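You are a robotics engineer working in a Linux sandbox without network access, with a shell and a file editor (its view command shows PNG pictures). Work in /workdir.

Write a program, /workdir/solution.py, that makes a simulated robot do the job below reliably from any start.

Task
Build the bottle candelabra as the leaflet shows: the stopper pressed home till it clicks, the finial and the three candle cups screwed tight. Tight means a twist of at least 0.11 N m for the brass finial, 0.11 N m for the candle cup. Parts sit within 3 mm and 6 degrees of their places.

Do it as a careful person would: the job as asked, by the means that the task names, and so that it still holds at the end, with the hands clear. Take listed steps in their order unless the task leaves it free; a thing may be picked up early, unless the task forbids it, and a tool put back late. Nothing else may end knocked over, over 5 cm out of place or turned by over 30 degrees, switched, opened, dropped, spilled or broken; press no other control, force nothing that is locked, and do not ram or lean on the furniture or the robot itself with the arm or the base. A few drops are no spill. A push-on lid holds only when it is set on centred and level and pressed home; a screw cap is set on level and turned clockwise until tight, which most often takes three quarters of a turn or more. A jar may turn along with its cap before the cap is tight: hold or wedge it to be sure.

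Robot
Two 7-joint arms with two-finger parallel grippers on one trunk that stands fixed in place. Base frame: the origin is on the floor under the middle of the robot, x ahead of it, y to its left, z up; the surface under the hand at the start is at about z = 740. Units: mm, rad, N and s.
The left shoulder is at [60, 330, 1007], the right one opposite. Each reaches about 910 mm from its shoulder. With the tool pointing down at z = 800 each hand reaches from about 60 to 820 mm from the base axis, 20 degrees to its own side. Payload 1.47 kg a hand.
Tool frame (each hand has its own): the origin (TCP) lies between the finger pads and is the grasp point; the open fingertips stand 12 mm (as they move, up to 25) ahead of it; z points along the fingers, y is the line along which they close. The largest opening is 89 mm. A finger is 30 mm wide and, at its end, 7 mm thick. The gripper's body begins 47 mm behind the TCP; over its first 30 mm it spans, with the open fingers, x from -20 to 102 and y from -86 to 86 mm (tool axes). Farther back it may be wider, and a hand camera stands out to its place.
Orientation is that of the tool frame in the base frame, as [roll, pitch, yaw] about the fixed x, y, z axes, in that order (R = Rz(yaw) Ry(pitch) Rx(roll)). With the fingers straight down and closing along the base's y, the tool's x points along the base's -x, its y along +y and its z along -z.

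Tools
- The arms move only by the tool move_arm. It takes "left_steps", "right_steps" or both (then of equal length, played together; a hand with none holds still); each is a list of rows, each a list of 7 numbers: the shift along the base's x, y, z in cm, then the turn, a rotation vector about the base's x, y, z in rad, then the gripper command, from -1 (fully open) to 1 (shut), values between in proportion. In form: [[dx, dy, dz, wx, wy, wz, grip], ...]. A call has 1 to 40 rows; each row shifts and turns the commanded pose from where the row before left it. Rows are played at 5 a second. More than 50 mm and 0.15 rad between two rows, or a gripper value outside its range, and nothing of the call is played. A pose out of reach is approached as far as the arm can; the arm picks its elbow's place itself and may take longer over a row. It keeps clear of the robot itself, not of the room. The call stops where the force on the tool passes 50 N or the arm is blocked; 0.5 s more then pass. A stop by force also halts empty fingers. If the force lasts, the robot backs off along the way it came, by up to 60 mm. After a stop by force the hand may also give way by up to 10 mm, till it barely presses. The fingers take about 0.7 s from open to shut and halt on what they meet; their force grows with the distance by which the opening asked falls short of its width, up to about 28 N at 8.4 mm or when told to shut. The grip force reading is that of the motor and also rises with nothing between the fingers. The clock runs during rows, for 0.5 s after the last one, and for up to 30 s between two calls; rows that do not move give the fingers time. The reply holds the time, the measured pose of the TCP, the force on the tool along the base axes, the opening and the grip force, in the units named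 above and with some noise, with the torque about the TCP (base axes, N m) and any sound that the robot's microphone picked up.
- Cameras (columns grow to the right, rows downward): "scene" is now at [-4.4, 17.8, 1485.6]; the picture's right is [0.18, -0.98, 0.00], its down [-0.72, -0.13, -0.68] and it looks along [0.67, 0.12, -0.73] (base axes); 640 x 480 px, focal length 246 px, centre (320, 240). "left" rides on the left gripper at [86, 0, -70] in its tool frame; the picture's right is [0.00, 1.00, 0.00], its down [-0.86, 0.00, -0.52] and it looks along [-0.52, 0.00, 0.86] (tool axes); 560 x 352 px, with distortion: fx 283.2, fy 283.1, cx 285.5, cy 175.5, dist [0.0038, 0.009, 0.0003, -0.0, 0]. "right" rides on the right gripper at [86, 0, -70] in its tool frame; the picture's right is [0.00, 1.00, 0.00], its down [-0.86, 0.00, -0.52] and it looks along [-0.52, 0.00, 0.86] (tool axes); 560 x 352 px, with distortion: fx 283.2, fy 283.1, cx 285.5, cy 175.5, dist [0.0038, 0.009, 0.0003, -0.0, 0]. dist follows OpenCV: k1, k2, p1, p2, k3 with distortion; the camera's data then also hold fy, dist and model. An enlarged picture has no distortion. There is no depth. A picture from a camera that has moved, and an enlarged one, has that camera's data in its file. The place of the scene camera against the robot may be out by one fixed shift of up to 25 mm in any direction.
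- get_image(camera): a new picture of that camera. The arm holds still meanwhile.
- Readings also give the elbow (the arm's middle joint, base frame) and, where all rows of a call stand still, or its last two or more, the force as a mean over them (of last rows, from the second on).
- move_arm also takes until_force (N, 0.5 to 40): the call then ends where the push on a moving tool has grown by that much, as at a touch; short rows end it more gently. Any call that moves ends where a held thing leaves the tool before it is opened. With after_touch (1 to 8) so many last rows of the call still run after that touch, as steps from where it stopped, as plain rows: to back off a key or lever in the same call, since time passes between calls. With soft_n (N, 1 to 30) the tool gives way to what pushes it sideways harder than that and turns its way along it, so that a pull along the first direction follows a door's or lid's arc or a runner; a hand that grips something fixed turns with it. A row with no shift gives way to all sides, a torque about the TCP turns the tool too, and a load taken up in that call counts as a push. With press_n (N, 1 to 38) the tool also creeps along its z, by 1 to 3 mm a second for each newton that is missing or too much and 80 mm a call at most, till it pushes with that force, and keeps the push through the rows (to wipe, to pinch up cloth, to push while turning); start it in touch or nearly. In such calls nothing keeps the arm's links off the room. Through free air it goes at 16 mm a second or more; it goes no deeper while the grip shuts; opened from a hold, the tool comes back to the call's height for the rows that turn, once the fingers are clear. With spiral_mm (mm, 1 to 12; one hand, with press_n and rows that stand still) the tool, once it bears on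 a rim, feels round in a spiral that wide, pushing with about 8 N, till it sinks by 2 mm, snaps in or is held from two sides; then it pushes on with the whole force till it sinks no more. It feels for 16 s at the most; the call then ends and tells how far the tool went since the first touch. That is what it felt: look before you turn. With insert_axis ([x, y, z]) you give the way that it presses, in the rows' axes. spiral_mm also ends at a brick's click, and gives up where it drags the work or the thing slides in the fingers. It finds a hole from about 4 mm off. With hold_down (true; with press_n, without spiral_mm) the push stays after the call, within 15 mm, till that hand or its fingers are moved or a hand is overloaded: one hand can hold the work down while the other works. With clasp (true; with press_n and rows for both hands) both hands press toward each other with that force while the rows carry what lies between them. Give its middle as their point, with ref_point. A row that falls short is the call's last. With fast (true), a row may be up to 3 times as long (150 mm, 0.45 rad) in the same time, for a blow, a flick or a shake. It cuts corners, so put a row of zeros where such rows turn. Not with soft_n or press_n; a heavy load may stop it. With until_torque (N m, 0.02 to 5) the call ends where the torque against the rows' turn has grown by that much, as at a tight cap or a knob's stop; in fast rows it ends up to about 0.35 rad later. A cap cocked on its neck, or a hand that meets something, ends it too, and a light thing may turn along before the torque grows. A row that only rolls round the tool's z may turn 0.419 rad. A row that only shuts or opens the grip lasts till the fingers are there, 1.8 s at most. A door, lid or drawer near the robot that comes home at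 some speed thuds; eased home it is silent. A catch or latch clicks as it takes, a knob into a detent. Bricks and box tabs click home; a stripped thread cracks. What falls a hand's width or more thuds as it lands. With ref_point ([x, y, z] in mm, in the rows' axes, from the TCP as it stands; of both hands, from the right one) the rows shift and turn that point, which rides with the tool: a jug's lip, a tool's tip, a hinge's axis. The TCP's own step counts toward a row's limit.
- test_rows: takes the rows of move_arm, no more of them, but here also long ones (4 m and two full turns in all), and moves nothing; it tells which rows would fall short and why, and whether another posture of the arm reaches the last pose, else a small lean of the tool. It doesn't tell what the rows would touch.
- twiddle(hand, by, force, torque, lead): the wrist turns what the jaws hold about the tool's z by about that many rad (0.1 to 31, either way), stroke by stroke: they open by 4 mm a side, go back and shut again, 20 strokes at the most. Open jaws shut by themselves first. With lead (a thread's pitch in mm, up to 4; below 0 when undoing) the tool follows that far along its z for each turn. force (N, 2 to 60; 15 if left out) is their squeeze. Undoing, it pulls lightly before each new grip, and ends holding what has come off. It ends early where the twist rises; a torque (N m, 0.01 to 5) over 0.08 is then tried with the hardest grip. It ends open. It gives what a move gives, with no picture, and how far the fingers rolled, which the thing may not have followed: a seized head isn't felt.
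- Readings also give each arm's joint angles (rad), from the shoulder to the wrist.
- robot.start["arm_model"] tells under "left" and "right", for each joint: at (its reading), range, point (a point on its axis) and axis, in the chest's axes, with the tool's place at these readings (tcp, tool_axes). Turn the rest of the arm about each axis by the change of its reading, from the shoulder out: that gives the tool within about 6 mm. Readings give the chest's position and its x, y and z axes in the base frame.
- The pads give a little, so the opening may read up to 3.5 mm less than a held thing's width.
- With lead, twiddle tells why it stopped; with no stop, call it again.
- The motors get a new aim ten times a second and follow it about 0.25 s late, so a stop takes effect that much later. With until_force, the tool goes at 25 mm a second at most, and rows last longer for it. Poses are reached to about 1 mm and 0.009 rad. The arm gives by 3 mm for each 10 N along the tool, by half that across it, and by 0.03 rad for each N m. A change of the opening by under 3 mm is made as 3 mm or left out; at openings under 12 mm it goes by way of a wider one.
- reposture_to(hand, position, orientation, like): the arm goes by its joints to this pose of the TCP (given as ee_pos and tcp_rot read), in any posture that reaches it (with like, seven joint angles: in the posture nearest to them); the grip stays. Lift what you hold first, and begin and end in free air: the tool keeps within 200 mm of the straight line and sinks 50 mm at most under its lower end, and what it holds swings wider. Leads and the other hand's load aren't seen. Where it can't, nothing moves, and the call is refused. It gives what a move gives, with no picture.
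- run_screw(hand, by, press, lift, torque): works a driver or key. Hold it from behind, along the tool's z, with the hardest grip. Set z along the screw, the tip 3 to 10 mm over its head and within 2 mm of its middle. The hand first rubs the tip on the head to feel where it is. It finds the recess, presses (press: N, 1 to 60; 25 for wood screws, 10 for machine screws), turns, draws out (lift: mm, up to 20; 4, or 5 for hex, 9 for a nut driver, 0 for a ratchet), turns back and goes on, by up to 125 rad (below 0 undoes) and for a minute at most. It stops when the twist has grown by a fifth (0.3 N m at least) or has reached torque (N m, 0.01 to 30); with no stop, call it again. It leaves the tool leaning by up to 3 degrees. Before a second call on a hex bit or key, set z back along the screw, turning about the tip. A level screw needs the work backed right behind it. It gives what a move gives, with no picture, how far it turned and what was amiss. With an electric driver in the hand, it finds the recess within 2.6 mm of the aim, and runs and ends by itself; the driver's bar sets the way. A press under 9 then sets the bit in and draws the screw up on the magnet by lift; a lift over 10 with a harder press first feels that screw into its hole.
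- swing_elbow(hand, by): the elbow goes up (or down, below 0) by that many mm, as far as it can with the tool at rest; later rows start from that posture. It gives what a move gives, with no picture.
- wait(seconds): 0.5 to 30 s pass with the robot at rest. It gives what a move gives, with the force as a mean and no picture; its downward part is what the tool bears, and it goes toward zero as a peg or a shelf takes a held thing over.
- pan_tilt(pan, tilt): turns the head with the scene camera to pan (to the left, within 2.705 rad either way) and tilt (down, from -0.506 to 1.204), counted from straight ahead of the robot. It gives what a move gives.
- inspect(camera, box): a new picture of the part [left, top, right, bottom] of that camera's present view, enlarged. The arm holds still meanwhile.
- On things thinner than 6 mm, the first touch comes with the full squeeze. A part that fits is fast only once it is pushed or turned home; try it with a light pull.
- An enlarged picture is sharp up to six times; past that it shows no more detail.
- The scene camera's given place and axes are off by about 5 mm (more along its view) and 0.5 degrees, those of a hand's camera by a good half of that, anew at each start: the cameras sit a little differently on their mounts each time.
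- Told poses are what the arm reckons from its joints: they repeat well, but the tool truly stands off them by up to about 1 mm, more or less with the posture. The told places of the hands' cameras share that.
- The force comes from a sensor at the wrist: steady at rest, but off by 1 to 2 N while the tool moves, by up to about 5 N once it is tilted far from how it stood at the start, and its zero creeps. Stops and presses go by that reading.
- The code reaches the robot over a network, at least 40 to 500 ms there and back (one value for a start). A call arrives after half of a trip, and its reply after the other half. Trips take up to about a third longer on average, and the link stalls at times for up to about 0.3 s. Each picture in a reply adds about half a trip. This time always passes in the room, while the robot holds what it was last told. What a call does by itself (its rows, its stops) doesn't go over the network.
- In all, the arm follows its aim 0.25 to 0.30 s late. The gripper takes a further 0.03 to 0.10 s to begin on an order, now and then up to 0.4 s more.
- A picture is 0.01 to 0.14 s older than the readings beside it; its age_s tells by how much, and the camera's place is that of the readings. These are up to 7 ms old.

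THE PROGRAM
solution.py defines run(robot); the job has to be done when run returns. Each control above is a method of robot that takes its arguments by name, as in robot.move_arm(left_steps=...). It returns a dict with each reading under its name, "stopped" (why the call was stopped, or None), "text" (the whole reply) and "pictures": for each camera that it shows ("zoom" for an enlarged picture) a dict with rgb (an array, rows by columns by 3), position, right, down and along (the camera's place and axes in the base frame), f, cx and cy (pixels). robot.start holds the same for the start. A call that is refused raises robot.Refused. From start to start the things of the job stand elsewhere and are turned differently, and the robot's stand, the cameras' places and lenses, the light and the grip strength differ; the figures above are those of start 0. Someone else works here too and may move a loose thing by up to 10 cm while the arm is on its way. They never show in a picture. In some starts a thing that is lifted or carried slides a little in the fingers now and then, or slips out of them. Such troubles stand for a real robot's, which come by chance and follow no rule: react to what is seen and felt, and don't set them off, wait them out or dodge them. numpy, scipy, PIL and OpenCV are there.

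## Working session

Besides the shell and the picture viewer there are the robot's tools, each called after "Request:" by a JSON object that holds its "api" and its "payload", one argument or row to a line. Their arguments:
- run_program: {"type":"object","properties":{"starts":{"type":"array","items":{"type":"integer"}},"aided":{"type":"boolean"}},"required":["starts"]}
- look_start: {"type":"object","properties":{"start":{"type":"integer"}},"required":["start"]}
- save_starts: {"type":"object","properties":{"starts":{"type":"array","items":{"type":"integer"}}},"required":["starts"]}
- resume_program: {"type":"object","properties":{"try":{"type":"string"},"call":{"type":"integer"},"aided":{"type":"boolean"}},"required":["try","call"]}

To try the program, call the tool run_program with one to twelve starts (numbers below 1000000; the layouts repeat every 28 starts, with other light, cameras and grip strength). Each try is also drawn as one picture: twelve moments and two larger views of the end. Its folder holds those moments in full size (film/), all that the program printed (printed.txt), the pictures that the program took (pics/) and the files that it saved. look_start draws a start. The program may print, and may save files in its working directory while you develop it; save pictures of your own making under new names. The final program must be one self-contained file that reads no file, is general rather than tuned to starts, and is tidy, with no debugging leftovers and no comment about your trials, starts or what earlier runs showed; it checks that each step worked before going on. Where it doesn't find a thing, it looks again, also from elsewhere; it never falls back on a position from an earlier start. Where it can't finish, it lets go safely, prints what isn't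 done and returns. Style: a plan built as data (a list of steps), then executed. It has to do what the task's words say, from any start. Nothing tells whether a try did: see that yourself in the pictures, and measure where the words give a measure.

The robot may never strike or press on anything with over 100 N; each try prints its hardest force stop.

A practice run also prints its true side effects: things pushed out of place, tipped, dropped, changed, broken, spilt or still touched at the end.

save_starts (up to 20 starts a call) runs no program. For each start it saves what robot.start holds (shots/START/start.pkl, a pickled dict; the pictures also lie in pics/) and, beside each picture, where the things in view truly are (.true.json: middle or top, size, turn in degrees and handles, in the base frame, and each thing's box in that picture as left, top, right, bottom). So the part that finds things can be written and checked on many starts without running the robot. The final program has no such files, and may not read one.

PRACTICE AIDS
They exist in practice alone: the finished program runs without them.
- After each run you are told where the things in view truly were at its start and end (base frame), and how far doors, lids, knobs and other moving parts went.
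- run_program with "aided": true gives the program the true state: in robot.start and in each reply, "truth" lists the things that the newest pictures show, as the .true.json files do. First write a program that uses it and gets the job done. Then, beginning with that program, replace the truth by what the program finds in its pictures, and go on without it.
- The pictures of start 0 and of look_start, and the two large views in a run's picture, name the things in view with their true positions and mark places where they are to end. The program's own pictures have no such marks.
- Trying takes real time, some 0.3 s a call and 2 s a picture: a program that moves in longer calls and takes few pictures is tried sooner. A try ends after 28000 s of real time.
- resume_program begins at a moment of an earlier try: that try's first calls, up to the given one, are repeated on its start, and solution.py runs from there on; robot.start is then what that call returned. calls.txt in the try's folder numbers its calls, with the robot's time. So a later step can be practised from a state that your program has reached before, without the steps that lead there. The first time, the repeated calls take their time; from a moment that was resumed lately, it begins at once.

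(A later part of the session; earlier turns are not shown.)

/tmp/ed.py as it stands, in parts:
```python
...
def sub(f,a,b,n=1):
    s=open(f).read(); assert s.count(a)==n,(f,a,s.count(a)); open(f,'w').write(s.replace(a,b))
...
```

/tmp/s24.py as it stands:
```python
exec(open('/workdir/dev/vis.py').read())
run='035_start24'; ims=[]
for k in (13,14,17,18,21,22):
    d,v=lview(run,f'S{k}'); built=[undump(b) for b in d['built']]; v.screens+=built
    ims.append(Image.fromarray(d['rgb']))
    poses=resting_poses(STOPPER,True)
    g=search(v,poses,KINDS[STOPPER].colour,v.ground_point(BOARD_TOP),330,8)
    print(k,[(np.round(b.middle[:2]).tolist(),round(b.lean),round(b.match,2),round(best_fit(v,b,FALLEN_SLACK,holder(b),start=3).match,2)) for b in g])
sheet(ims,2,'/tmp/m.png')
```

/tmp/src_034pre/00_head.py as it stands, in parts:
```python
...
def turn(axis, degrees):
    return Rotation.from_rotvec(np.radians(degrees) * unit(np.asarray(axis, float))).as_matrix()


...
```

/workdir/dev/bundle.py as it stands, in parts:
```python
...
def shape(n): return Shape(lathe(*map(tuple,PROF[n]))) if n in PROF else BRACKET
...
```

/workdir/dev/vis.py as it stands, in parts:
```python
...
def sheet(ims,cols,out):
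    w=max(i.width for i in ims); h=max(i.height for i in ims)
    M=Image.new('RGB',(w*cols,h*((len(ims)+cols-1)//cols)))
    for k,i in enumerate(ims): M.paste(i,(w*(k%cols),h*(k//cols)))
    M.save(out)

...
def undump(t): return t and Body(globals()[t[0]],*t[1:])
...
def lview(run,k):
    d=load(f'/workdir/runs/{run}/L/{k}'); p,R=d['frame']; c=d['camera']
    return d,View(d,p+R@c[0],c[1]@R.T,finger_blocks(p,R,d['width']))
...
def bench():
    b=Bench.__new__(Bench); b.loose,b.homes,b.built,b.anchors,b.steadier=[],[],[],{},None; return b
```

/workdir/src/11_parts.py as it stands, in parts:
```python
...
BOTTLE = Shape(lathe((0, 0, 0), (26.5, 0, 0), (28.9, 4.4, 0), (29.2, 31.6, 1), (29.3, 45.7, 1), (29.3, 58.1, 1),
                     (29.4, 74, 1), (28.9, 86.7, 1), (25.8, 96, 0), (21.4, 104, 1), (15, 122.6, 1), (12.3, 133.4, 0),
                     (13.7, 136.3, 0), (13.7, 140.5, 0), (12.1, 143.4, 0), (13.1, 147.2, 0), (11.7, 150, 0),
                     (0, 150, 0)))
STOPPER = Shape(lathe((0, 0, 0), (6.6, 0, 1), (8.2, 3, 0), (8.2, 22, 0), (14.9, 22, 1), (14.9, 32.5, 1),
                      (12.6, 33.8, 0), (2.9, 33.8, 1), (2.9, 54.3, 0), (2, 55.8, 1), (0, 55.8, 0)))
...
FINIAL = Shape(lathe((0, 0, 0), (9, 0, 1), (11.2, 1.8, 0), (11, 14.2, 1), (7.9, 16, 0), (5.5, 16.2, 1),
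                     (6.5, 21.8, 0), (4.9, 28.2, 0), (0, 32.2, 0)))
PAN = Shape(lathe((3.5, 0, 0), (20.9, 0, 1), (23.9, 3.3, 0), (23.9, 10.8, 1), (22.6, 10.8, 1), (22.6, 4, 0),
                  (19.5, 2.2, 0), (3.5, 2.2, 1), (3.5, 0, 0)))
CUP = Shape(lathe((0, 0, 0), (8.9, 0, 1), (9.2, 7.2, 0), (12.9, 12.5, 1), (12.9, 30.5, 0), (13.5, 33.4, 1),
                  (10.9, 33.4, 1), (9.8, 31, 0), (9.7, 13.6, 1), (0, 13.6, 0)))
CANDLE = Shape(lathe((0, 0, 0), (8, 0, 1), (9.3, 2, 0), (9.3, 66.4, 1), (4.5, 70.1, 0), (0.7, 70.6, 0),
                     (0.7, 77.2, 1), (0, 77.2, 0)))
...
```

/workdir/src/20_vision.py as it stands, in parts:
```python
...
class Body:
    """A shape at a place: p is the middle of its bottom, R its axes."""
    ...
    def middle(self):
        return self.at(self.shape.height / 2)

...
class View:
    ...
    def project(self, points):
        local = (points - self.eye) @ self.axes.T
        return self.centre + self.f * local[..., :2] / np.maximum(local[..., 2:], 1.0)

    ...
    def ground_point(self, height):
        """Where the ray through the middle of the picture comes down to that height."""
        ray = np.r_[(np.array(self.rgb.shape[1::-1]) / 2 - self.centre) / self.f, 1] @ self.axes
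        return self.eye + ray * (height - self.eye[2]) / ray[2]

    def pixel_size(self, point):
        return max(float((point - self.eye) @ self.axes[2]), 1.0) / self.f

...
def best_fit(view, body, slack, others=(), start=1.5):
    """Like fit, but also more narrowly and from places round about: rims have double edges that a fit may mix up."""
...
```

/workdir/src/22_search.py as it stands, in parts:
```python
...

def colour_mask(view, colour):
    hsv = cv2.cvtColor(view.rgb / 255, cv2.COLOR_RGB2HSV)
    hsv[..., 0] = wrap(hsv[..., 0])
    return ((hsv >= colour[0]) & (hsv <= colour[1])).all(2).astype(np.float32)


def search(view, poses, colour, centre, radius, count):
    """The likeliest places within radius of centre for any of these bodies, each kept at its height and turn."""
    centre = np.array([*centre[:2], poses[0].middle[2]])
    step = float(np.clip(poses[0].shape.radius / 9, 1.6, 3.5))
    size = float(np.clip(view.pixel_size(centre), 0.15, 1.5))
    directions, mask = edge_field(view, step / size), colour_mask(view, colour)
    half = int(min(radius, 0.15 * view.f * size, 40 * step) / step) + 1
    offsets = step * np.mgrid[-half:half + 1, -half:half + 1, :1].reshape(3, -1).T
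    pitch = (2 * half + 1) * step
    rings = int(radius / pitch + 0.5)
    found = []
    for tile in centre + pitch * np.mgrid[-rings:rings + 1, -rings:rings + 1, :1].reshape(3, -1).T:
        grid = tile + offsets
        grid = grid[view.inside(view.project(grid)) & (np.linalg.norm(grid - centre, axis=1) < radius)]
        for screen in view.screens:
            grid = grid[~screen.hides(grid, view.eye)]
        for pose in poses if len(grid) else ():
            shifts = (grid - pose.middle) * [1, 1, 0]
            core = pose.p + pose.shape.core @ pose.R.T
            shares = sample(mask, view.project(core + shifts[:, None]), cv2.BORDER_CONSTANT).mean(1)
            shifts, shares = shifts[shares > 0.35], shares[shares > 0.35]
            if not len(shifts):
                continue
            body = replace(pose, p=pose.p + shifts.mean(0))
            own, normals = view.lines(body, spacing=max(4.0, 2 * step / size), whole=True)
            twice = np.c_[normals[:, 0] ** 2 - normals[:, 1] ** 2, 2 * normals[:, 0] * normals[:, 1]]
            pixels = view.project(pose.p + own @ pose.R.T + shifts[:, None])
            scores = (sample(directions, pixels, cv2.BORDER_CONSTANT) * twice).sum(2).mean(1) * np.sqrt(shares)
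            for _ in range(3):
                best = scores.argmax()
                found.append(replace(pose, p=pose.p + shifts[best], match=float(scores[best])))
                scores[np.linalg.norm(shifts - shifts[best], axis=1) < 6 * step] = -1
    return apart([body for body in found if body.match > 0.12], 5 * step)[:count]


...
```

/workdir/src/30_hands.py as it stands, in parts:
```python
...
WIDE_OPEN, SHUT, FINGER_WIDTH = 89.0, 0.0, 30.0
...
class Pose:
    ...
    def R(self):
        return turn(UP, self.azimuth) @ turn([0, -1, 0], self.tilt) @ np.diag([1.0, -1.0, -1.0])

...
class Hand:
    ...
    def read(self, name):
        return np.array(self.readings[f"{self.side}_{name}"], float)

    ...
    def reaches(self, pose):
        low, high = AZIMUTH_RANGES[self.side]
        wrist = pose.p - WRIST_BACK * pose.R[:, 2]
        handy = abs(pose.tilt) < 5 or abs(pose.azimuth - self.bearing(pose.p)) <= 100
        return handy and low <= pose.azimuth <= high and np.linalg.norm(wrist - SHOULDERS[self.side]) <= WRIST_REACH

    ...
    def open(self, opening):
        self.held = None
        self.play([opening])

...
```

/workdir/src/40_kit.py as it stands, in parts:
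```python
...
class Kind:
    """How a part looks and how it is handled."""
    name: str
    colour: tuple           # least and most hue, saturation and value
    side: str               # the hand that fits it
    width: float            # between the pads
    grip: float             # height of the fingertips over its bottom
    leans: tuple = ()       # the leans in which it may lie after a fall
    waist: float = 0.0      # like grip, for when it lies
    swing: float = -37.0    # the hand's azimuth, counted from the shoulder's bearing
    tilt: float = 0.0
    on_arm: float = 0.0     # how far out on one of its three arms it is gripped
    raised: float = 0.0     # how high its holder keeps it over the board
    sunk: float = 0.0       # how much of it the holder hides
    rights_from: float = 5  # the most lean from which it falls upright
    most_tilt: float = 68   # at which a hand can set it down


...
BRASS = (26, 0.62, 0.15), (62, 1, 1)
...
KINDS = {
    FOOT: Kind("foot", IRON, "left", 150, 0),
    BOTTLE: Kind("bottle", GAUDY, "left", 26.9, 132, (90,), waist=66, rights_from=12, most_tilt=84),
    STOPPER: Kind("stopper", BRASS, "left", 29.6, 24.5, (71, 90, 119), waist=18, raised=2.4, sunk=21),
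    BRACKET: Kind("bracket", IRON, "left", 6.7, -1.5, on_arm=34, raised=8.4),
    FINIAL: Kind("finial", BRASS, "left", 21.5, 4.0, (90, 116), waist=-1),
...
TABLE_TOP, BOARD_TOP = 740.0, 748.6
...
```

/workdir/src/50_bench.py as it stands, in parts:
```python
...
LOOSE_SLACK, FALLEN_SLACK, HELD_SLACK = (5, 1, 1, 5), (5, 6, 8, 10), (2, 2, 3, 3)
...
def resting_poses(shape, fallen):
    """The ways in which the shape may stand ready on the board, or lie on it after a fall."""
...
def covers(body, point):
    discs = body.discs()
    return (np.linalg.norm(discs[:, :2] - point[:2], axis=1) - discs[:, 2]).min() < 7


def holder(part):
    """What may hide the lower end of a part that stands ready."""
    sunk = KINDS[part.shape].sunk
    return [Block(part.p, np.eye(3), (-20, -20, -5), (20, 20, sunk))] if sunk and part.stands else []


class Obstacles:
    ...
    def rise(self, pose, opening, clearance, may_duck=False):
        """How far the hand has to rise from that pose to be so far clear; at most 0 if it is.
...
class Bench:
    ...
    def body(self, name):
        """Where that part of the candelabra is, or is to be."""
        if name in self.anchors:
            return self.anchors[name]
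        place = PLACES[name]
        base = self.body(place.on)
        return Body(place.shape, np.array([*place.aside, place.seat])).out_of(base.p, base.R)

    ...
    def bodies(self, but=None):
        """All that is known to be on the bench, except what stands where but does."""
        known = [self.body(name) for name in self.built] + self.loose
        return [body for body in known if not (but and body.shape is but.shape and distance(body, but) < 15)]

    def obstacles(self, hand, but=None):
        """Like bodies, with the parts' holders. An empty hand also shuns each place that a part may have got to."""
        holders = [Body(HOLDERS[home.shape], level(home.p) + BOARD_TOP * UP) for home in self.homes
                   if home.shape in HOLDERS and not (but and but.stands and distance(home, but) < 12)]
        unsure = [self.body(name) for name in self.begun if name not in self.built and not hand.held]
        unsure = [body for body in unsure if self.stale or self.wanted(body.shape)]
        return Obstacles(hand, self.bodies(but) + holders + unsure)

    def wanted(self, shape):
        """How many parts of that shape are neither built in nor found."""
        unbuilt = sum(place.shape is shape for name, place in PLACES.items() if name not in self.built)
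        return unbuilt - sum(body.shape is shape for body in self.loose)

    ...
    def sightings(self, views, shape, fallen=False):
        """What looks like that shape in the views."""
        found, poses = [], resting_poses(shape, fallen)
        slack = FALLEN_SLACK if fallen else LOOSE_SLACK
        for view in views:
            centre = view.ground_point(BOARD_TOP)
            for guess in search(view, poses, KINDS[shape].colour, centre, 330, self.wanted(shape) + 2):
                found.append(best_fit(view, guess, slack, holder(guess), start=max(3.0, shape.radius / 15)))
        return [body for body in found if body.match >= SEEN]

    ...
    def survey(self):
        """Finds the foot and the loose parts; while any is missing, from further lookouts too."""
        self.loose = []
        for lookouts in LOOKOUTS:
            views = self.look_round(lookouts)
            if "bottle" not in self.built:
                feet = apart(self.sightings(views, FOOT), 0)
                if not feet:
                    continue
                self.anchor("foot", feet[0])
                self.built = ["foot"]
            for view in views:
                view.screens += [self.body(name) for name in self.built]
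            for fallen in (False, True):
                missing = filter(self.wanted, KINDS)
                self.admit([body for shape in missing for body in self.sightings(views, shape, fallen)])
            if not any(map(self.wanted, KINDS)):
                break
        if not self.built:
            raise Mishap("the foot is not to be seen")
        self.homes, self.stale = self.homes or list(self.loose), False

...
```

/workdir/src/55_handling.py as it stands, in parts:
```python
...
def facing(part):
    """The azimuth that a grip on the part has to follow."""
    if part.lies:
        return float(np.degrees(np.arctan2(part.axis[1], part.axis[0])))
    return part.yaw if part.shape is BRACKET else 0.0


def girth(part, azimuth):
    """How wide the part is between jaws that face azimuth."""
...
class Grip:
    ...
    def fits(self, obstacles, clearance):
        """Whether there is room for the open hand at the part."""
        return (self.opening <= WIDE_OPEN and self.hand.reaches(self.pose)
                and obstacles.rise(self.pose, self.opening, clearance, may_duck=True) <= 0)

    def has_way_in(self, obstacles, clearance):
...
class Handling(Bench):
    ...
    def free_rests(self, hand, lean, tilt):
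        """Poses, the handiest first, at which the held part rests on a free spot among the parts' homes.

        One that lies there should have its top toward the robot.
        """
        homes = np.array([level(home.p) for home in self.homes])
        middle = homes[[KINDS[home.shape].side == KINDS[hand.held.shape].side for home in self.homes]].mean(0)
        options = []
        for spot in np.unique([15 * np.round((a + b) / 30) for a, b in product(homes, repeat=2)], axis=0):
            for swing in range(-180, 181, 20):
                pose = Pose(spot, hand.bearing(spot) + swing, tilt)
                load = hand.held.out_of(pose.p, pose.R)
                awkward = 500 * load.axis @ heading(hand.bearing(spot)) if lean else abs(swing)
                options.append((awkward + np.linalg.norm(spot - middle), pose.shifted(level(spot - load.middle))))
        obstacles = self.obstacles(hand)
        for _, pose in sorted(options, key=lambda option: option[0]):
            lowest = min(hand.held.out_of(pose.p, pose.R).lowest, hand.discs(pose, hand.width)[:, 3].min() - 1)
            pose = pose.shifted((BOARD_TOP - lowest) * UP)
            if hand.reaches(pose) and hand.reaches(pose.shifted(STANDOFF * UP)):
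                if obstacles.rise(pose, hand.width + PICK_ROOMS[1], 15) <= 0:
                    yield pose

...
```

```bash
cd /workdir && cat src/28_arm.py src/30_hands.py
```

```text
# ---------------------------------------------------------------- the arms

ELBOW_UP = [0.0, 0.3, 0.0, 1.8, 0.0, 0.7, 0.0]                      # joint angles, rad
EASY_RANGES = np.array([[-2.1, 2.1], [-1.0, 1.6], [-1.4, 1.4], [0.65, 3.0], [-1.8, 1.8], [-1.5, 2.8], [-3.0, 3.0]])
ELBOW_OUT = 150.0


class Arm:
    """A model of an arm's joints. It follows a way as the robot does, with the least motion of the joints."""

    def __init__(self, model, chest):
        self.zero, self.axes, self.points = np.array(model["at"]), unit(np.array(model["axis"])), chest + model["point"]
        self.tool = chest + model["tcp"], np.transpose(model["tool_axes"])
        self.shoulder = self.points[0]

    def posed(self, angles):
        """The joints' points and axes, and the tool's place and axes."""
        R, shift, joints = np.eye(3), np.zeros(3), []
        spins = Rotation.from_rotvec(self.axes * (angles - self.zero)[:, None]).as_matrix()
        for point, axis, spin in zip(self.points, self.axes, spins):
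            joints.append((shift + R @ point, R @ axis))
            R = R @ spin
            shift = joints[-1][0] - R @ point
        return *np.swapaxes(joints, 0, 1), shift + R @ self.tool[0], R @ self.tool[1]

    def strain(self, angles, poses):
        """Over 1 if on that way a joint leaves its easy range, the elbow swings far out or the tool falls short."""
        worst = 0.0
        for pose in poses:
            for _ in range(4):
                points, axes, p, R = self.posed(angles)
                jacobian = np.c_[np.cross(axes, p - points) / 1000, axes].T
                error = np.r_[(pose.p - p) / 1000, Rotation.from_matrix(pose.R @ R.T).as_rotvec()]
                angles = angles + jacobian.T @ np.linalg.solve(jacobian @ jacobian.T + 4e-4 * np.eye(6), error)
            bent = np.abs(2 * angles - EASY_RANGES.sum(1)) / np.ptp(EASY_RANGES, axis=1)
            out = (abs(points[3, 1]) - abs(self.shoulder[1])) / ELBOW_OUT
            worst = max(worst, *bent, out, 200 * np.linalg.norm(error))
        return worst



# ---------------------------------------------------------------- the hands

SHOULDERS = {"left": np.array([60.0, 330.0, 1007.0]), "right": np.array([60.0, -330.0, 1007.0])}
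AZIMUTH_RANGES = {"left": (-180, 120), "right": (-120, 180)}
WRIST_BACK, WRIST_REACH = 247.0, 712.0
SOME_ROLL, MOST_ROLL = 0.5, 1.3                     # of the upper arm, rad
WIDE_OPEN, SHUT, FINGER_WIDTH = 89.0, 0.0, 30.0
ROW_SHIFT, ROW_TURN, CALL_ROWS = 40.0, 7.8, 40
CAMERA_PLACE = np.array([86.0, 0.0, -70.0])
CAMERA_AXES = unit(np.array([[0, 1, 0], [-0.856, 0, -0.517], [-0.517, 0, 0.856]]))
PICTURE_SIZE = np.array([560.0, 352.0])
FOCAL_LENGTH = 283.0
FINGERTIP_BOX = [90, 130, 480, 352]
HAND_BLOCKS = [((-20, -86, -85), (20, 86, -47)), ((20, -22, -95), (106, 22, -48)),      # knuckles, camera
               ((-42, -52, -200), (42, 52, -77)), ((-45, -90, -290), (90, 90, -200))]    # housing, wrist


class Mishap(Exception):
    """A step did not go as it should; it may be tried again."""


@dataclass(eq=False)
class Pose:
    """A tool pose with level jaws: the camera's side faces azimuth, and the fingers swing that way by tilt."""
    p: np.ndarray
    azimuth: float
    tilt: float

    @property
    def R(self):
        return turn(UP, self.azimuth) @ turn([0, -1, 0], self.tilt) @ np.diag([1.0, -1.0, -1.0])

    def shifted(self, shift):
        return replace(self, p=self.p + shift)

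    def backed(self, up, back):
        return self.shifted(up * UP - back * heading(self.azimuth))

    def no_lower_than(self, height):
        return self.shifted(max(height - self.p[2], 0) * UP)

    def swung_to(self, azimuth, about):
        return Pose(about + turn(UP, azimuth - self.azimuth) @ (self.p - about), azimuth, self.tilt)


def line(start, end, row_shift=ROW_SHIFT):
    """The poses, one for each row, that lead straight from start to end."""
    swing, tip = end.azimuth - start.azimuth, end.tilt - start.tilt
    count = int(np.ceil(max(np.linalg.norm(end.p - start.p) / row_shift, np.hypot(swing, tip) / ROW_TURN)))
    return [Pose(start.p + k * (end.p - start.p), start.azimuth + k * swing, start.tilt + k * tip)
            for k in np.arange(1, count + 1) / max(count, 1)]


def helix(start, azimuth, about, pitch=0.0):
    """The poses that swing start round the upright through about, as a screw of that pitch would."""
    count = int(np.ceil(abs(azimuth - start.azimuth) / ROW_TURN))
    return [start.swung_to(a, about).shifted(pitch * (a - start.azimuth) / 360 * UP)
            for a in np.linspace(start.azimuth, azimuth, count + 1)[1:]]


def upright_tilt(held):
    """The tilt at which a body, given in the tool frame, stands upright."""
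    return float(np.degrees(np.arctan2(held.axis[0], -held.axis[2])))


@cache
def hand_points(opening):
    """Points all over a hand, in the tool frame."""
    fingers = [(block.low, block.high, 8) for block in finger_blocks(np.zeros(3), np.eye(3), opening)]
    points = []
    for low, high, spacing in fingers + [(*block, 22) for block in HAND_BLOCKS]:
        ticks = [np.linspace(a, b, int((b - a) / spacing) + 2) for a, b in zip(low, high)]
        grid = np.stack(np.meshgrid(*ticks), -1).reshape(-1, 3)
        points.append(grid[((grid == low) | (grid == high)).sum(1) >= 2])
    return np.concatenate(points)


class Hand:
    """One arm with its gripper and camera.

    held is the body that it carries, in the tool frame.
    In a tight spot, way_out tells how far up and back it has to go.
    """

    def __init__(self, robot, readings, side):
        self.robot, self.readings, self.side = robot, readings, side
        self.arm = Arm(readings["arm_model"][side], np.array(readings["chest position"]))
        self.camera = CAMERA_PLACE, CAMERA_AXES
        self.opening, self.held, self.way_out = WIDE_OPEN, None, None
        self.aim = self.sent = None
        self.sync()

    def read(self, name):
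        return np.array(self.readings[f"{self.side}_{name}"], float)

    @property
    def frame(self):
        return self.read("ee_pos"), Rotation.from_euler("xyz", self.read("tcp_rot")).as_matrix()

    @property
    def eye(self):
        p, R = self.frame
        return p + R @ self.camera[0]

    @property
    def width(self):
        return float(self.read("width"))

    @property
    def push(self):
        """The upward force on the tool."""
        return float(self.read("ft_force")[2])

    @property
    def roll(self):
        """How far the upper arm is rolled away from having the elbow on top."""
        return abs(self.read("joint angles")[2])

    @property
    def load(self):
        return self.held.out_of(*self.frame)

    @property
    def heard(self):
        return " ".join(row for row in self.readings["text"].splitlines() if row.startswith("heard"))

    def twist(self, about):
        """The torque against a clockwise turn round the upright through about."""
        return float((self.read("torque") + np.cross(self.frame[0] - about, self.read("ft_force")) / 1000)[2])

    def bearing(self, point):
        return float(np.degrees(np.arctan2(*(point - SHOULDERS[self.side])[1::-1])))

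    def reaches(self, pose):
        low, high = AZIMUTH_RANGES[self.side]
        wrist = pose.p - WRIST_BACK * pose.R[:, 2]
        handy = abs(pose.tilt) < 5 or abs(pose.azimuth - self.bearing(pose.p)) <= 100
        return handy and low <= pose.azimuth <= high and np.linalg.norm(wrist - SHOULDERS[self.side]) <= WRIST_REACH

    def routes(self, goal):
        """Lists of poses that lead to goal: the direct one first, then some with a stop on the way."""
        yield [self.aim, goal]
        for share, back, swing, tilt in product((0, 0.5, 1), (0, 110), (0, 35, -35), (70, 42, 15)):
            p = self.aim.p + share * (goal.p - self.aim.p)
            stop = Pose(p - back * heading(self.bearing(p)), self.bearing(p) + swing, tilt)
            if self.reaches(stop.shifted(40 * UP)):
                yield [self.aim, stop, goal]

    def strain(self, poses):
        return self.arm.strain(self.read("joint angles"), poses)

    def sync(self):
        """Takes the measured pose as the one that further rows start from."""
        p, R = self.sent = self.frame
        middle = np.mean(AZIMUTH_RANGES[self.side])
        azimuth = middle + wrap(np.degrees(np.arctan2(R[0, 1], -R[1, 1])) - middle)
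        self.aim = Pose(p, azimuth, np.degrees(np.arctan2(R[2, 0], -R[2, 2])))

    def row_for(self, item):
        """The row to a pose, or to an opening. Rows are played rounded, so each makes up for the last one's rest."""
        shift, twist = np.zeros(3), np.zeros(3)
        if isinstance(item, Pose):
            p, R = self.sent
            shift = np.round((item.p - p) / 10, 2)
            twist = np.round(Rotation.from_matrix(item.R @ R.T).as_rotvec(), 3)
            self.aim, self.sent = item, (p + 10 * shift, Rotation.from_rotvec(twist).as_matrix() @ R)
        else:
            self.opening = item
        return [float(x) for x in (*shift, *twist, 1 - 2 * self.opening / WIDE_OPEN)]

    def call(self, tool, **arguments):
        try:
            self.readings.update(tool(**arguments))
        except self.robot.Refused as refusal:
            self.sync()
            raise Mishap(f"a call was refused: {refusal}") from refusal

    def reposture(self, pose):
        """Goes to pose with the elbow on top: there it is clear of the room, and no joint is near its end."""
        self.call(self.robot.reposture_to, hand=self.side, position=pose.p.tolist(),
                  orientation=Rotation.from_matrix(pose.R).as_euler("xyz").tolist(), like=ELBOW_UP)
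        self.sync()
        if self.roll > MOST_ROLL:
            raise Mishap(f"the {self.side} elbow does not come up")

    def raise_elbow(self):
        """Brings the elbow back on top while the tool stays where it is."""
        if self.roll > SOME_ROLL:
            self.call(self.robot.swing_elbow, hand=self.side, by=200)
            self.sync()

    def play(self, items, **guard):
        """Plays poses and openings in turn; tells whether the guard (until_force, until_torque) ended them."""
        for first in range(0, len(items), CALL_ROWS):
            rows = [self.row_for(item) for item in items[first:first + CALL_ROWS]]
            self.call(self.robot.move_arm, **{f"{self.side}_steps": rows}, **guard)
            stopped, missed = self.readings["stopped"], np.linalg.norm(self.frame[0] - self.aim.p)
            if stopped or (missed > 4 and np.linalg.norm(self.read("ft_force")) < 6):
                self.sync()
            if self.held and self.width < 3:
                self.held = None
                raise Mishap("the part slipped out of the fingers")
            if stopped and guard:
                return True
            if stopped or missed > 35:
                raise Mishap(f"the {self.side} hand did not get there: {stopped or 'out of reach'}")
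        return False

    def move(self, pose, row_shift=ROW_SHIFT, **guard):
        return self.play(line(self.aim, pose, row_shift), **guard)

    def lift(self, height, row_shift=ROW_SHIFT, **guard):
        return self.move(self.aim.shifted(height * UP), row_shift, **guard)

    def settle(self, pose):
        """Moves till the measured pose is the one asked: the joints stick a little."""
        self.move(pose)
        for _ in range(3):
            self.sync()
            if np.linalg.norm(level(pose.p - self.aim.p)) < 0.3 and abs(pose.p[2] - self.aim.p[2]) < 0.7:
                return
            self.move(pose)
        self.sync()

    def ease(self):
        """Takes back what the tool pushes or pulls with."""
        self.move(replace(self.aim, p=self.frame[0]))

    def descend(self, pose, row_shift, force):
        """Goes down to pose unless something bears against the tool; tells how far short it ended."""
        while self.move(pose, row_shift, until_force=force):
            before = self.aim.p[2]
            if self.move(pose, row_shift / 2, until_force=force) and before - self.aim.p[2] < 1.5:
                break
        return self.frame[0][2] - pose.p[2]

    def open(self, opening):
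        self.held = None
        self.play([opening])

    def view(self, box, with_fingers=True):
        self.call(self.robot.inspect, camera=self.side, box=[float(x) for x in box])
        p, R = self.frame
        screens = finger_blocks(p, R, self.width) if with_fingers else ()
        return View(self.readings["pictures"]["zoom"], self.eye, self.camera[1] @ R.T, screens)

    def look_at(self, body, margin):
        """An enlarged view that holds the body and so much round it."""
        p, R = self.frame
        hoops = body.shape.hoops
        local = ((body.p + hoops[:, :3] @ body.R.T - p) @ R - self.camera[0]) @ self.camera[1].T
        scale = FOCAL_LENGTH / np.maximum(local[:, 2:], 20)
        pixels, radii = PICTURE_SIZE / 2 + scale * local[:, :2], scale * (hoops[:, 6:] + margin)
        low, high = np.clip([(pixels - radii).min(0), (pixels + radii).max(0)], 0, PICTURE_SIZE)
        half = PICTURE_SIZE / 2 * np.clip(((high - low + 16) / PICTURE_SIZE).max(), 1 / 6, 1)
        centre = np.clip((low + high) / 2, half, PICTURE_SIZE - half)
        return self.view([*(centre - half), *(centre + half)])

    def calibrate(self):
        """Finds how the camera truly sits on the hand, from where it sees the open fingertips."""
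        self.open(WIDE_OPEN)
        view = self.view(FINGERTIP_BOX, with_fingers=False)
        tips = best_fit(view, Body(fingertips(self.width), *self.frame), (3, 3, 0.3, 0.3), start=5)
        if tips.match < 0.8:
            raise Mishap(f"the {self.side} camera does not see its fingertips")
        self.camera = (view.eye - tips.p) @ tips.R, view.axes @ tips.R

    def discs(self, pose, opening):
        """Like Body.discs, for the hand and its load at that pose."""
        points = pose.p + hand_points(round(opening)) @ pose.R.T
        discs = np.c_[points[:, :2], np.zeros(len(points)), points[:, 2], points[:, 2]]
        return np.r_[discs, self.held.out_of(pose.p, pose.R).discs()] if self.held else discs

    def pose_with_load_at(self, point, azimuth):
        """The pose at which the load stands upright with the middle of its bottom at point."""
        pose = Pose(point, azimuth, upright_tilt(self.held))
        return pose.shifted(-pose.R @ self.held.p)
```

```bash
cd /workdir && cat /tmp/ed.py && cat dev/abstract.py && cat dev/vis.py && time python3 /tmp/s24.py
```

```text
H='/workdir/src/30_hands.py'; B='/workdir/src/50_bench.py'; J='/workdir/src/60_job.py'; G='/workdir/src/55_handling.py'; K='/workdir/src/40_kit.py'; P='/workdir/src/70_plan.py'; V='/workdir/src/20_vision.py'
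def sub(f,a,b,n=1):
    s=open(f).read(); assert s.count(a)==n,(f,a,s.count(a)); open(f,'w').write(s.replace(a,b))
def between(f,a,b,new):
    s=open(f).read(); i=s.index(a); j=s.index(b,i); open(f,'w').write(s[:i]+new+s[j:])
"""Grip and rest choices only: abstract.py KIND STEP n"""
import sys,os,time
KIND,STEP,NUM=sys.argv[1],int(sys.argv[2]),sys.argv[3]; sys.argv[1:]=[]
exec(open('/workdir/dev/mock2.py').read())
shape=G[KIND]
def world(STEP):
    r=M(1); job=Job(r); job.stale=False
    job.homes=[Body(sh,np.array(p,float)) for sh in home for p in home[sh] if sh is not FOOT]; job.loose=list(job.homes)
    job.anchor('foot',Body(FOOT,np.array(home[FOOT][0]))); job.built=['foot']
    for words,action,*a in PLAN[:STEP+1]:
        if action is Job.set_on:
            job.loose.remove(next(b for b in job.loose if b.shape is PLACES[a[0]].shape)); job.begun.add(a[0])
            if words!=PLAN[STEP][0]: job.built.append(a[0])
    return job
def trial(b,verbose=False):
    job=world(STEP); job.loose.append(b); story=[]
    for k in range(5):
        part=b
        if part is None or job.usual_grip(part): return True,story
        grips=next(filter(None,job.resorts(part)),None)
        if not grips: return False,story+['no grip']
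        g=job.last_grip=grips[0]; job.failed_grips=[]; h=g.hand; h.held=g.part.within(g.pose.p,g.pose.R); job.loose.remove(g.part); h.readings[h.side+'_width']=girth(g.part,g.pose.azimuth)
        story.append(f"{KINDS[g.part.shape].name} {h.side[0]} {g.pose.azimuth:.0f}/{g.pose.tilt:.0f}")
        try: pose=job.best_rest(h,[] if g.part is part else [part])
        except Mishap as e: return False,story+[str(e)]
        new=let_go(h.held.out_of(pose.p,pose.R)); job.loose.append(new); h.held=None; b=new if g.part is part else b
        story[-1]+=f" > {f_(new.middle[:2],0)} {pose.azimuth:.0f}/{pose.tilt:.0f} lean {new.lean:.0f}"
    return False,story
if NUM.isdigit():
    rng=np.random.default_rng(int(os.environ.get('SEED',0))); poses=resting_poses(shape,True); job=world(STEP); bad=0; t0=time.time(); lens=[]
    others=job.bodies()+HOLD; src=np.array(home[shape][0][:2]); dst=job.body(PLAN[STEP][2]).p[:2]
    for i in range(int(NUM)):
        while True:
            b=poses[rng.integers(len(poses))]
            b=b.shifted(np.r_[np.clip(src+rng.random()*(dst-src)+rng.normal(0,50,2),(510,-270),(790,400)),0]-level(b.middle))
            if b.lies and abs(b.lean-90)<1 and shape is STOPPER: b=b.turned(turn(b.R[:,1],2),b.middle)
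            d=b.discs()
            if all((cdist(d[:,:2],(e:=o.discs())[:,:2])-d[:,2:3]-e[:,2]+1000*(e[:,3]>d[:,4:5])).min()>0 for o in others): break
        ok,story=trial(b); bad+=not ok; lens.append(len(story))
        if not ok or VERB: print('OK ' if ok else 'BAD',f_(b.middle[:2],0),f'lean {b.lean:.0f} facing {facing(b):.0f}',story,flush=True)
    print(KIND,"bad",bad,"of",NUM,'fetches',np.bincount(lens),f'{time.time()-t0:.0f}s')
import sys,pickle,glob,os,numpy as np,cv2
from PIL import Image,ImageDraw
np.set_printoptions(precision=2,suppress=True,linewidth=200)
def build(parts=None):
    fs=sorted(glob.glob('/workdir/src/*.py'))
    return ''.join(open(f).read() for f in fs if parts is None or int(os.path.basename(f)[:2])<parts)
exec(compile(build(),'src','exec'),globals())
def load(path):
    d=pickle.load(open(path+'.pkl','rb')); d['rgb']=np.array(Image.open(path+'.png').convert('RGB')); return d
def draw(view,bodies,fixed=(),S=1,crop=None,reach=2):
    I=Image.fromarray(view.rgb.astype(np.uint8)).resize((int(view.rgb.shape[1]*S),int(view.rgb.shape[0]*S)),Image.BICUBIC); D=ImageDraw.Draw(I); allp=[]
    for b in bodies:
        own,n=view.lines(b,[o for o in (*bodies,*fixed) if o is not b])
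        if not len(own): continue
        px=view.project(b.p+own@b.R.T); off,cl=view.edge_offsets(px,n,reach); allp.append(px)
        for p,o,c in zip((px+.5)*S-.5,off,cl):
            D.rectangle([p[0]-.3,p[1]-.3,p[0]+.3,p[1]+.3],fill=(0,255,255) if abs(o)<1 and c>.4 else (255,0,255))
    if crop and allp:
        a=np.concatenate(allp)*S; c=(a.min(0)+a.max(0))/2; I=I.crop((int(c[0]-crop[0]/2),int(c[1]-crop[1]/2),int(c[0]+crop[0]/2),int(c[1]+crop[1]/2)))
    return I
def sheet(ims,cols,out):
    w=max(i.width for i in ims); h=max(i.height for i in ims)
    M=Image.new('RGB',(w*cols,h*((len(ims)+cols-1)//cols)))
    for k,i in enumerate(ims): M.paste(i,(w*(k%cols),h*(k//cols)))
    M.save(out)

from scipy.spatial.transform import Rotation as Rot
NAMES={'bottle':'BOTTLE','stopper':'STOPPER','bracket':'BRACKET','finial':'FINIAL','drip pan':'PAN','cup':'CUP','red candle':'CANDLE','foot':'FOOT'}
def true_bodies(d,name):
    out=[]
    for x in d.get('truth') or []:
        if name in x['name']:
            sh=globals()[NAMES[name]]; c=np.array(x['centre']); z=x['foot_top_z'][0]; R=np.eye(3)
            if name=='bracket': a=x['yaw']+90; c=c-18*heading(a); R=turn(UP,a); z+=1
            b=Body(sh,np.array([c[0],c[1],z]),R); b.tilt=x.get('tilt'); out.append(b)
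    return out
def tcp(d,h):
    s=d['state']; return np.array(s[h+'_ee_pos']),Rot.from_euler('xyz',s[h+'_tcp_rot']).as_matrix(),s[h+'_width']
COL=dict(FOOT=IRON,BRACKET=IRON,STOPPER=BRASS,FINIAL=BRASS,CUP=BRASS,CANDLE=((-15,.5,.1),(14,1,1)),PAN=((-180,0,.3),(180,.7,1)),BOTTLE=((-180,.3,0),(180,1,1)))
NOMOUNT=(np.zeros(3),np.eye(3))
NOMINAL=(np.array([86.,0,-70]),np.array([[0,1,0],[-.856,0,-.517],[-.517,0,.856]])/np.array([[1],[np.hypot(.856,.517)],[np.hypot(.856,.517)]]))
def hview(d,h,cam=NOMINAL,fingers=True):
    p,R,w=tcp(d,h); return View(d,p+R@cam[0],cam[1]@R.T,finger_blocks(p,R,w) if fingers else ())
def calib(d,h,cam=NOMINAL):
    p,R,w=tcp(d,h); v=hview(d,h,cam,False); b=best_fit(v,Body(fingertips(w),p,R),(3,3,.3,.3),start=5)
    return ((v.eye-b.p)@b.R,v.axes@b.R),b.match

def undump(t): return t and Body(globals()[t[0]],*t[1:])
NAME={globals()[k]:k for k in 'FOOT BOTTLE STOPPER BRACKET FINIAL PAN CUP CANDLE STUD'.split()}
def lview(run,k):
    d=load(f'/workdir/runs/{run}/L/{k}'); p,R=d['frame']; c=d['camera']
    return d,View(d,p+R@c[0],c[1]@R.T,finger_blocks(p,R,d['width']))
def show(run,ks,out='/tmp/m.png',cols=3,S=1):
    ims=[]
    for k in ks:
        r,k=k if isinstance(k,tuple) else (run,k)
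        d,v=lview(r,k); I=draw(v,[undump(d['fit'])],[undump(o) for o in d['others']],S=S) if 'fit' in d else draw(v,[],S=S)
        ImageDraw.Draw(I).text((4,4),f"{r} {k} {d.get('who','')} {d['fit'][3]:.2f}" if 'fit' in d else f'{r} {k}',fill=(255,255,0)); ims.append(I)
    sheet(ims,cols,out)
def bench():
    b=Bench.__new__(Bench); b.loose,b.homes,b.built,b.anchors,b.steadier=[],[],[],{},None; return b
13 [([741.0, 511.0], 119, 0.32, 0.56), ([754.0, 541.0], 119, 0.31, 0.39), ([572.0, 575.0], 119, 0.26, 0.3), ([571.0, 551.0], 119, 0.25, 0.38), ([576.0, 524.0], 0, 0.25, 0.33), ([753.0, 532.0], 71, 0.25, 0.4), ([574.0, 534.0], 0, 0.22, 0.27), ([574.0, 564.0], 71, 0.21, 0.2)]
14 [([652.0, -81.0], 119, 0.5, 0.48), ([652.0, -72.0], 119, 0.43, 0.54), ([650.0, -142.0], 119, 0.39, 0.56), ([566.0, 139.0], 0, 0.32, 0.6), ([655.0, -89.0], 71, 0.28, 0.42), ([659.0, -99.0], 119, 0.25, 0.57), ([644.0, -59.0], 0, 0.24, 0.44), ([644.0, -72.0], 119, 0.23, 0.5)]
17 [([1044.0, 523.0], 119, 0.28, 0.45), ([1082.0, 356.0], 119, 0.27, 0.25), ([1046.0, 357.0], 119, 0.27, 0.4), ([970.0, 612.0], 119, 0.27, 0.55), ([1032.0, 609.0], 119, 0.27, 0.42), ([1119.0, 614.0], 90, 0.26, 0.43), ([1080.0, 339.0], 90, 0.26, 0.6), ([975.0, 361.0], 119, 0.26, 0.31)]
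18 [([648.0, -82.0], 71, 0.46, 0.49), ([651.0, -71.0], 119, 0.38, 0.47), ([650.0, -94.0], 90, 0.3, 0.46), ([651.0, -104.0], 119, 0.26, 0.5), ([653.0, -62.0], 119, 0.22, 0.52), ([717.0, 150.0], 71, 0.21, 0.49), ([736.0, 150.0], 119, 0.2, 0.53), ([726.0, 166.0], 71, 0.2, 0.65)]
21 [([467.0, 455.0], 119, 0.29, 0.38), ([571.0, 576.0], 119, 0.28, 0.38), ([467.0, 440.0], 119, 0.27, 0.42), ([571.0, 524.0], 0, 0.24, 0.27), ([558.0, 556.0], 119, 0.23, 0.43), ([574.0, 549.0], 119, 0.23, 0.28), ([574.0, 585.0], 90, 0.23, 0.38), ([558.0, 532.0], 119, 0.23, 0.42)]
22 [([653.0, -84.0], 119, 0.45, 0.48), ([643.0, -73.0], 119, 0.4, 0.36), ([658.0, -91.0], 90, 0.34, 0.4), ([667.0, -102.0], 119, 0.34, 0.45), ([465.0, -53.0], 90, 0.28, 0.34), ([465.0, -38.0], 119, 0.27, 0.31), ([465.0, -71.0], 119, 0.27, 0.37), ([652.0, -76.0], 90, 0.27, 0.44)]
real	2m1.364s
user	1m56.824s
sys	0m6.395s
```

```bash
cd /workdir && cat > /tmp/s24b.py <<'E'
exec(open('/workdir/dev/vis.py').read())
run='035_start24'; ims=[]
for k in (13,14,17,18):
    d,v=lview(run,f'S{k}'); built=[undump(b) for b in d['built']]; v.screens+=built
    px=v.project(np.array([722,161,760.])); print(k,px,v.rgb.shape,v.pixel_size(np.array([722,161,760.])))
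    m=colour_mask(v,BRASS)
    box=(int(px[0]-60),int(px[1]-45),int(px[0]+60),int(px[1]+45))
    ims.append(Image.fromarray(d['rgb']).crop(box).resize((480,360),Image.BICUBIC))
    ims.append(Image.fromarray((m*255).astype(np.uint8)).convert('RGB').crop(box).resize((480,360)))
sheet(ims,4,'/tmp/m.png')
E
python3 /tmp/s24b.py; grep -i "stopper" runs/035_start24/printed.txt | head; ls runs/035_start24
```

```text
13 [540.6  126.81] (350, 560, 3) 0.9042655965022003
14 [187.72 126.68] (350, 560, 3) 0.9040707956412564
17 [615.29 239.35] (350, 560, 3) 0.9077357060733162
18 [262.42 239.24] (350, 560, 3) 0.9075401576661484
Trying to set the stopper into the bottle: the part slipped out of the fingers.
Trying to set the stopper into the bottle: no stopper is to be seen.
Trying to set the stopper into the bottle: no stopper is to be seen.
Trying to set the stopper into the bottle: no stopper is to be seen.
Trying to set the stopper into the bottle: no stopper is to be seen.
Trying to set the stopper into the bottle: no stopper is to be seen.
Not done: set the stopper into the bottle; press the stopper home; set the bracket on the stopper; start the finial on its thread; screw the finial tight; square the bracket for the pans; set pan 1 on its stud; set pan 2 on its stud; set pan 3 on its stud; start cup 1 on its thread; screw cup 1 tight; start cup 2 on its thread; screw cup 2 tight; start cup 3 on its thread; screw cup 3 tight; square the bracket for the candles; stand candle 1 in its cup; stand candle 2 in its cup; stand candle 3 in its cup; check the candelabra and go clear.
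L
calls.txt
film
film.png
log.txt
pics
printed.txt
solution.py
```

View /tmp/m.png

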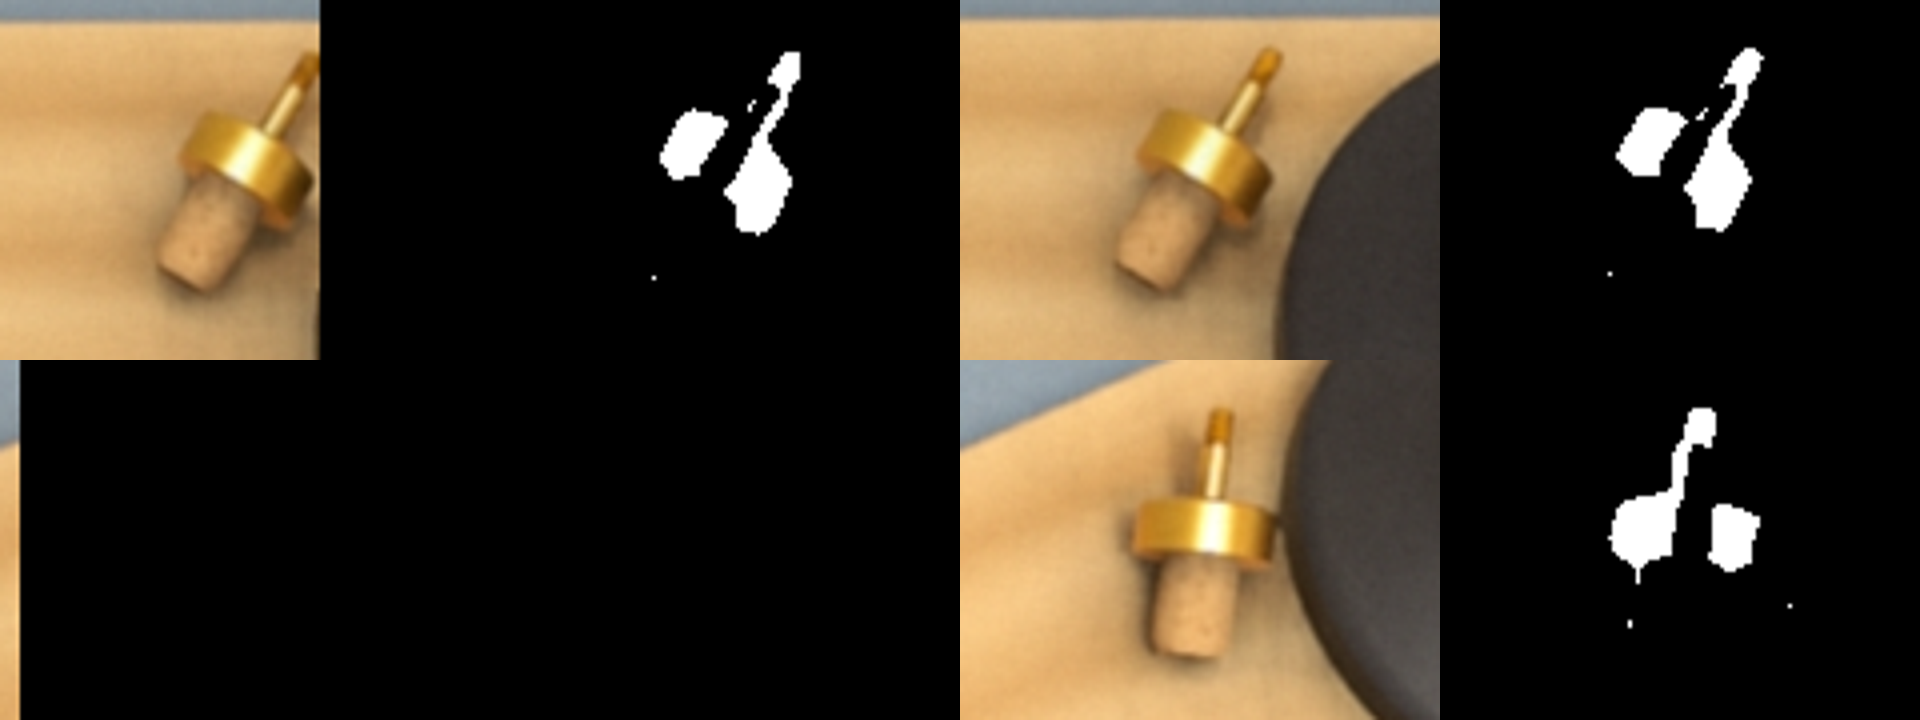

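```bash
cd /workdir && cp -r src /tmp/src_036pre && cat > /tmp/e1.py <<'E'
exec(open('/tmp/ed.py').read())
S='/workdir/src/22_search.py'
sub(S,'''def search(view, poses, colour, centre, radius, count):
    """The likeliest places within radius of centre for any of these bodies, each kept at its height and turn."""
''','''def search(view, poses, kind, centre, radius):
    """Likely places within radius of centre for any of these bodies, each kept at its height and turn; best first."""
''')
sub(S,"colour_mask(view, colour)\n    half","colour_mask(view, kind.colour)\n    half")
sub(S,"core = pose.p + pose.shape.core @ pose.R.T","core = pose.p + pose.shape.core[pose.shape.core[:, 2] >= kind.bare] @ pose.R.T")
sub(S,"5 * step)[:count]","5 * step)")
sub(K,'''    sunk: float = 0.0       # how much of it the holder hides
''','''    sunk: float = 0.0       # how much of it the holder hides
    bare: float = -1.0      # the height up to which it has another colour
''')
sub(K,"raised=2.4, sunk=21)","raised=2.4, sunk=21, bare=23)")
sub(B,'''            centre = view.ground_point(BOARD_TOP)
            for guess in search(view, poses, KINDS[shape].colour, centre, 330, self.wanted(shape) + 2):
''','''            guesses = search(view, poses, KINDS[shape], view.ground_point(BOARD_TOP), 330)
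            guesses = (guess for guess in guesses if not any(covers(body, guess.middle) for body in self.loose))
            for guess in islice(guesses, self.wanted(shape) + 2 + self.setbacks):
''')
sub(B,'''            for view in views:
                view.screens += [self.body(name) for name in self.built]
            for fallen in (False, True):
''','''            for fallen in (False, True):
                for view in views:
                    view.screens += [body for body in self.bodies() if fallen == (body in self.loose)]
''')
sub(G,'''        """Whether there is room for the open hand at the part."""
        return (self.opening <= WIDE_OPEN and self.hand.reaches(self.pose)
                and obstacles.rise(self.pose, self.opening, clearance, may_duck=True) <= 0)
''','''        """Whether there is room at the part for the hand, from open till it is shut on the part."""
        openings = np.arange(self.opening, girth(self.part, facing(self.part)), -12)
        return (self.opening <= WIDE_OPEN and self.hand.reaches(self.pose)
                and all(obstacles.rise(self.pose, opening, clearance, may_duck=True) <= 0 for opening in openings))
''')
sub(G,'''        for spot in np.unique([15 * np.round((a + b) / 30) for a, b in product(homes, repeat=2)], axis=0):
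''','''        for spot in map(np.array, product(*map(np.linspace, homes.min(0), homes.max(0), (7, 22, 1)))):
''')
E
python3 /tmp/e1.py && cat > /tmp/s24.py <<'E'
exec(open('/workdir/dev/vis.py').read())
import time
run='035_start24'
b=bench(); b.setbacks=0
d,v=lview(run,'S13'); print(d.keys())
homes={BOTTLE:[],FINIAL:[(570,135)],PAN:[(575,-65),(575,-143),(575,-221)],CUP:[(647,-75),(647,-145),(647,-215)],CANDLE:[(725,-80),(725,-145),(725,-210)]}
loose=[Body(s,np.array([*p,BOARD_TOP])) for s in homes for p in homes[s]]
for k in (13,14,18,22):
    d,v=lview(run,f'S{k}'); built=[undump(b) for b in d['built']]; v.screens+=built+loose
    poses=resting_poses(STOPPER,True); t=time.time()
    g=search(v,poses,KINDS[STOPPER],v.ground_point(BOARD_TOP),330)
    g=[x for x in g if not any(covers(o,x.middle) for o in loose)][:4]; t=time.time()-t
    print(k,round(t),[(np.round(b.middle[:2]).tolist(),round(b.lean),round(b.match,2),round(best_fit(v,b,FALLEN_SLACK,holder(b),start=3).match,2)) for b in g])
E
time python3 /tmp/s24.py
```

```text
dict_keys(['f', 'cx', 'cy', 'frame', 'width', 'camera', 'side', 'truth', 'built', 'names', 'rgb'])
13 18 [([741.0, 511.0], 119, 0.32, 0.56), ([754.0, 541.0], 119, 0.31, 0.39), ([723.0, 161.0], 71, 0.3, 0.74), ([753.0, 531.0], 71, 0.27, 0.48)]
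14 7 [([723.0, 161.0], 71, 0.32, 0.77), ([657.0, -94.0], 90, 0.28, 0.36), ([720.0, 169.0], 119, 0.23, 0.6), ([548.0, 77.0], 0, 0.23, 0.58)]
18 8 [([722.0, 161.0], 71, 0.27, 0.76), ([645.0, -21.0], 119, 0.25, 0.47), ([716.0, -112.0], 119, 0.24, 0.48), ([646.0, -46.0], 0, 0.24, 0.43)]
22 8 [([667.0, -101.0], 119, 0.32, 0.45), ([473.0, -56.0], 90, 0.3, 0.39), ([660.0, -92.0], 90, 0.29, 0.57), ([465.0, -53.0], 90, 0.27, 0.34)]
real	0m48.815s
user	0m48.248s
sys	0m1.177s
```

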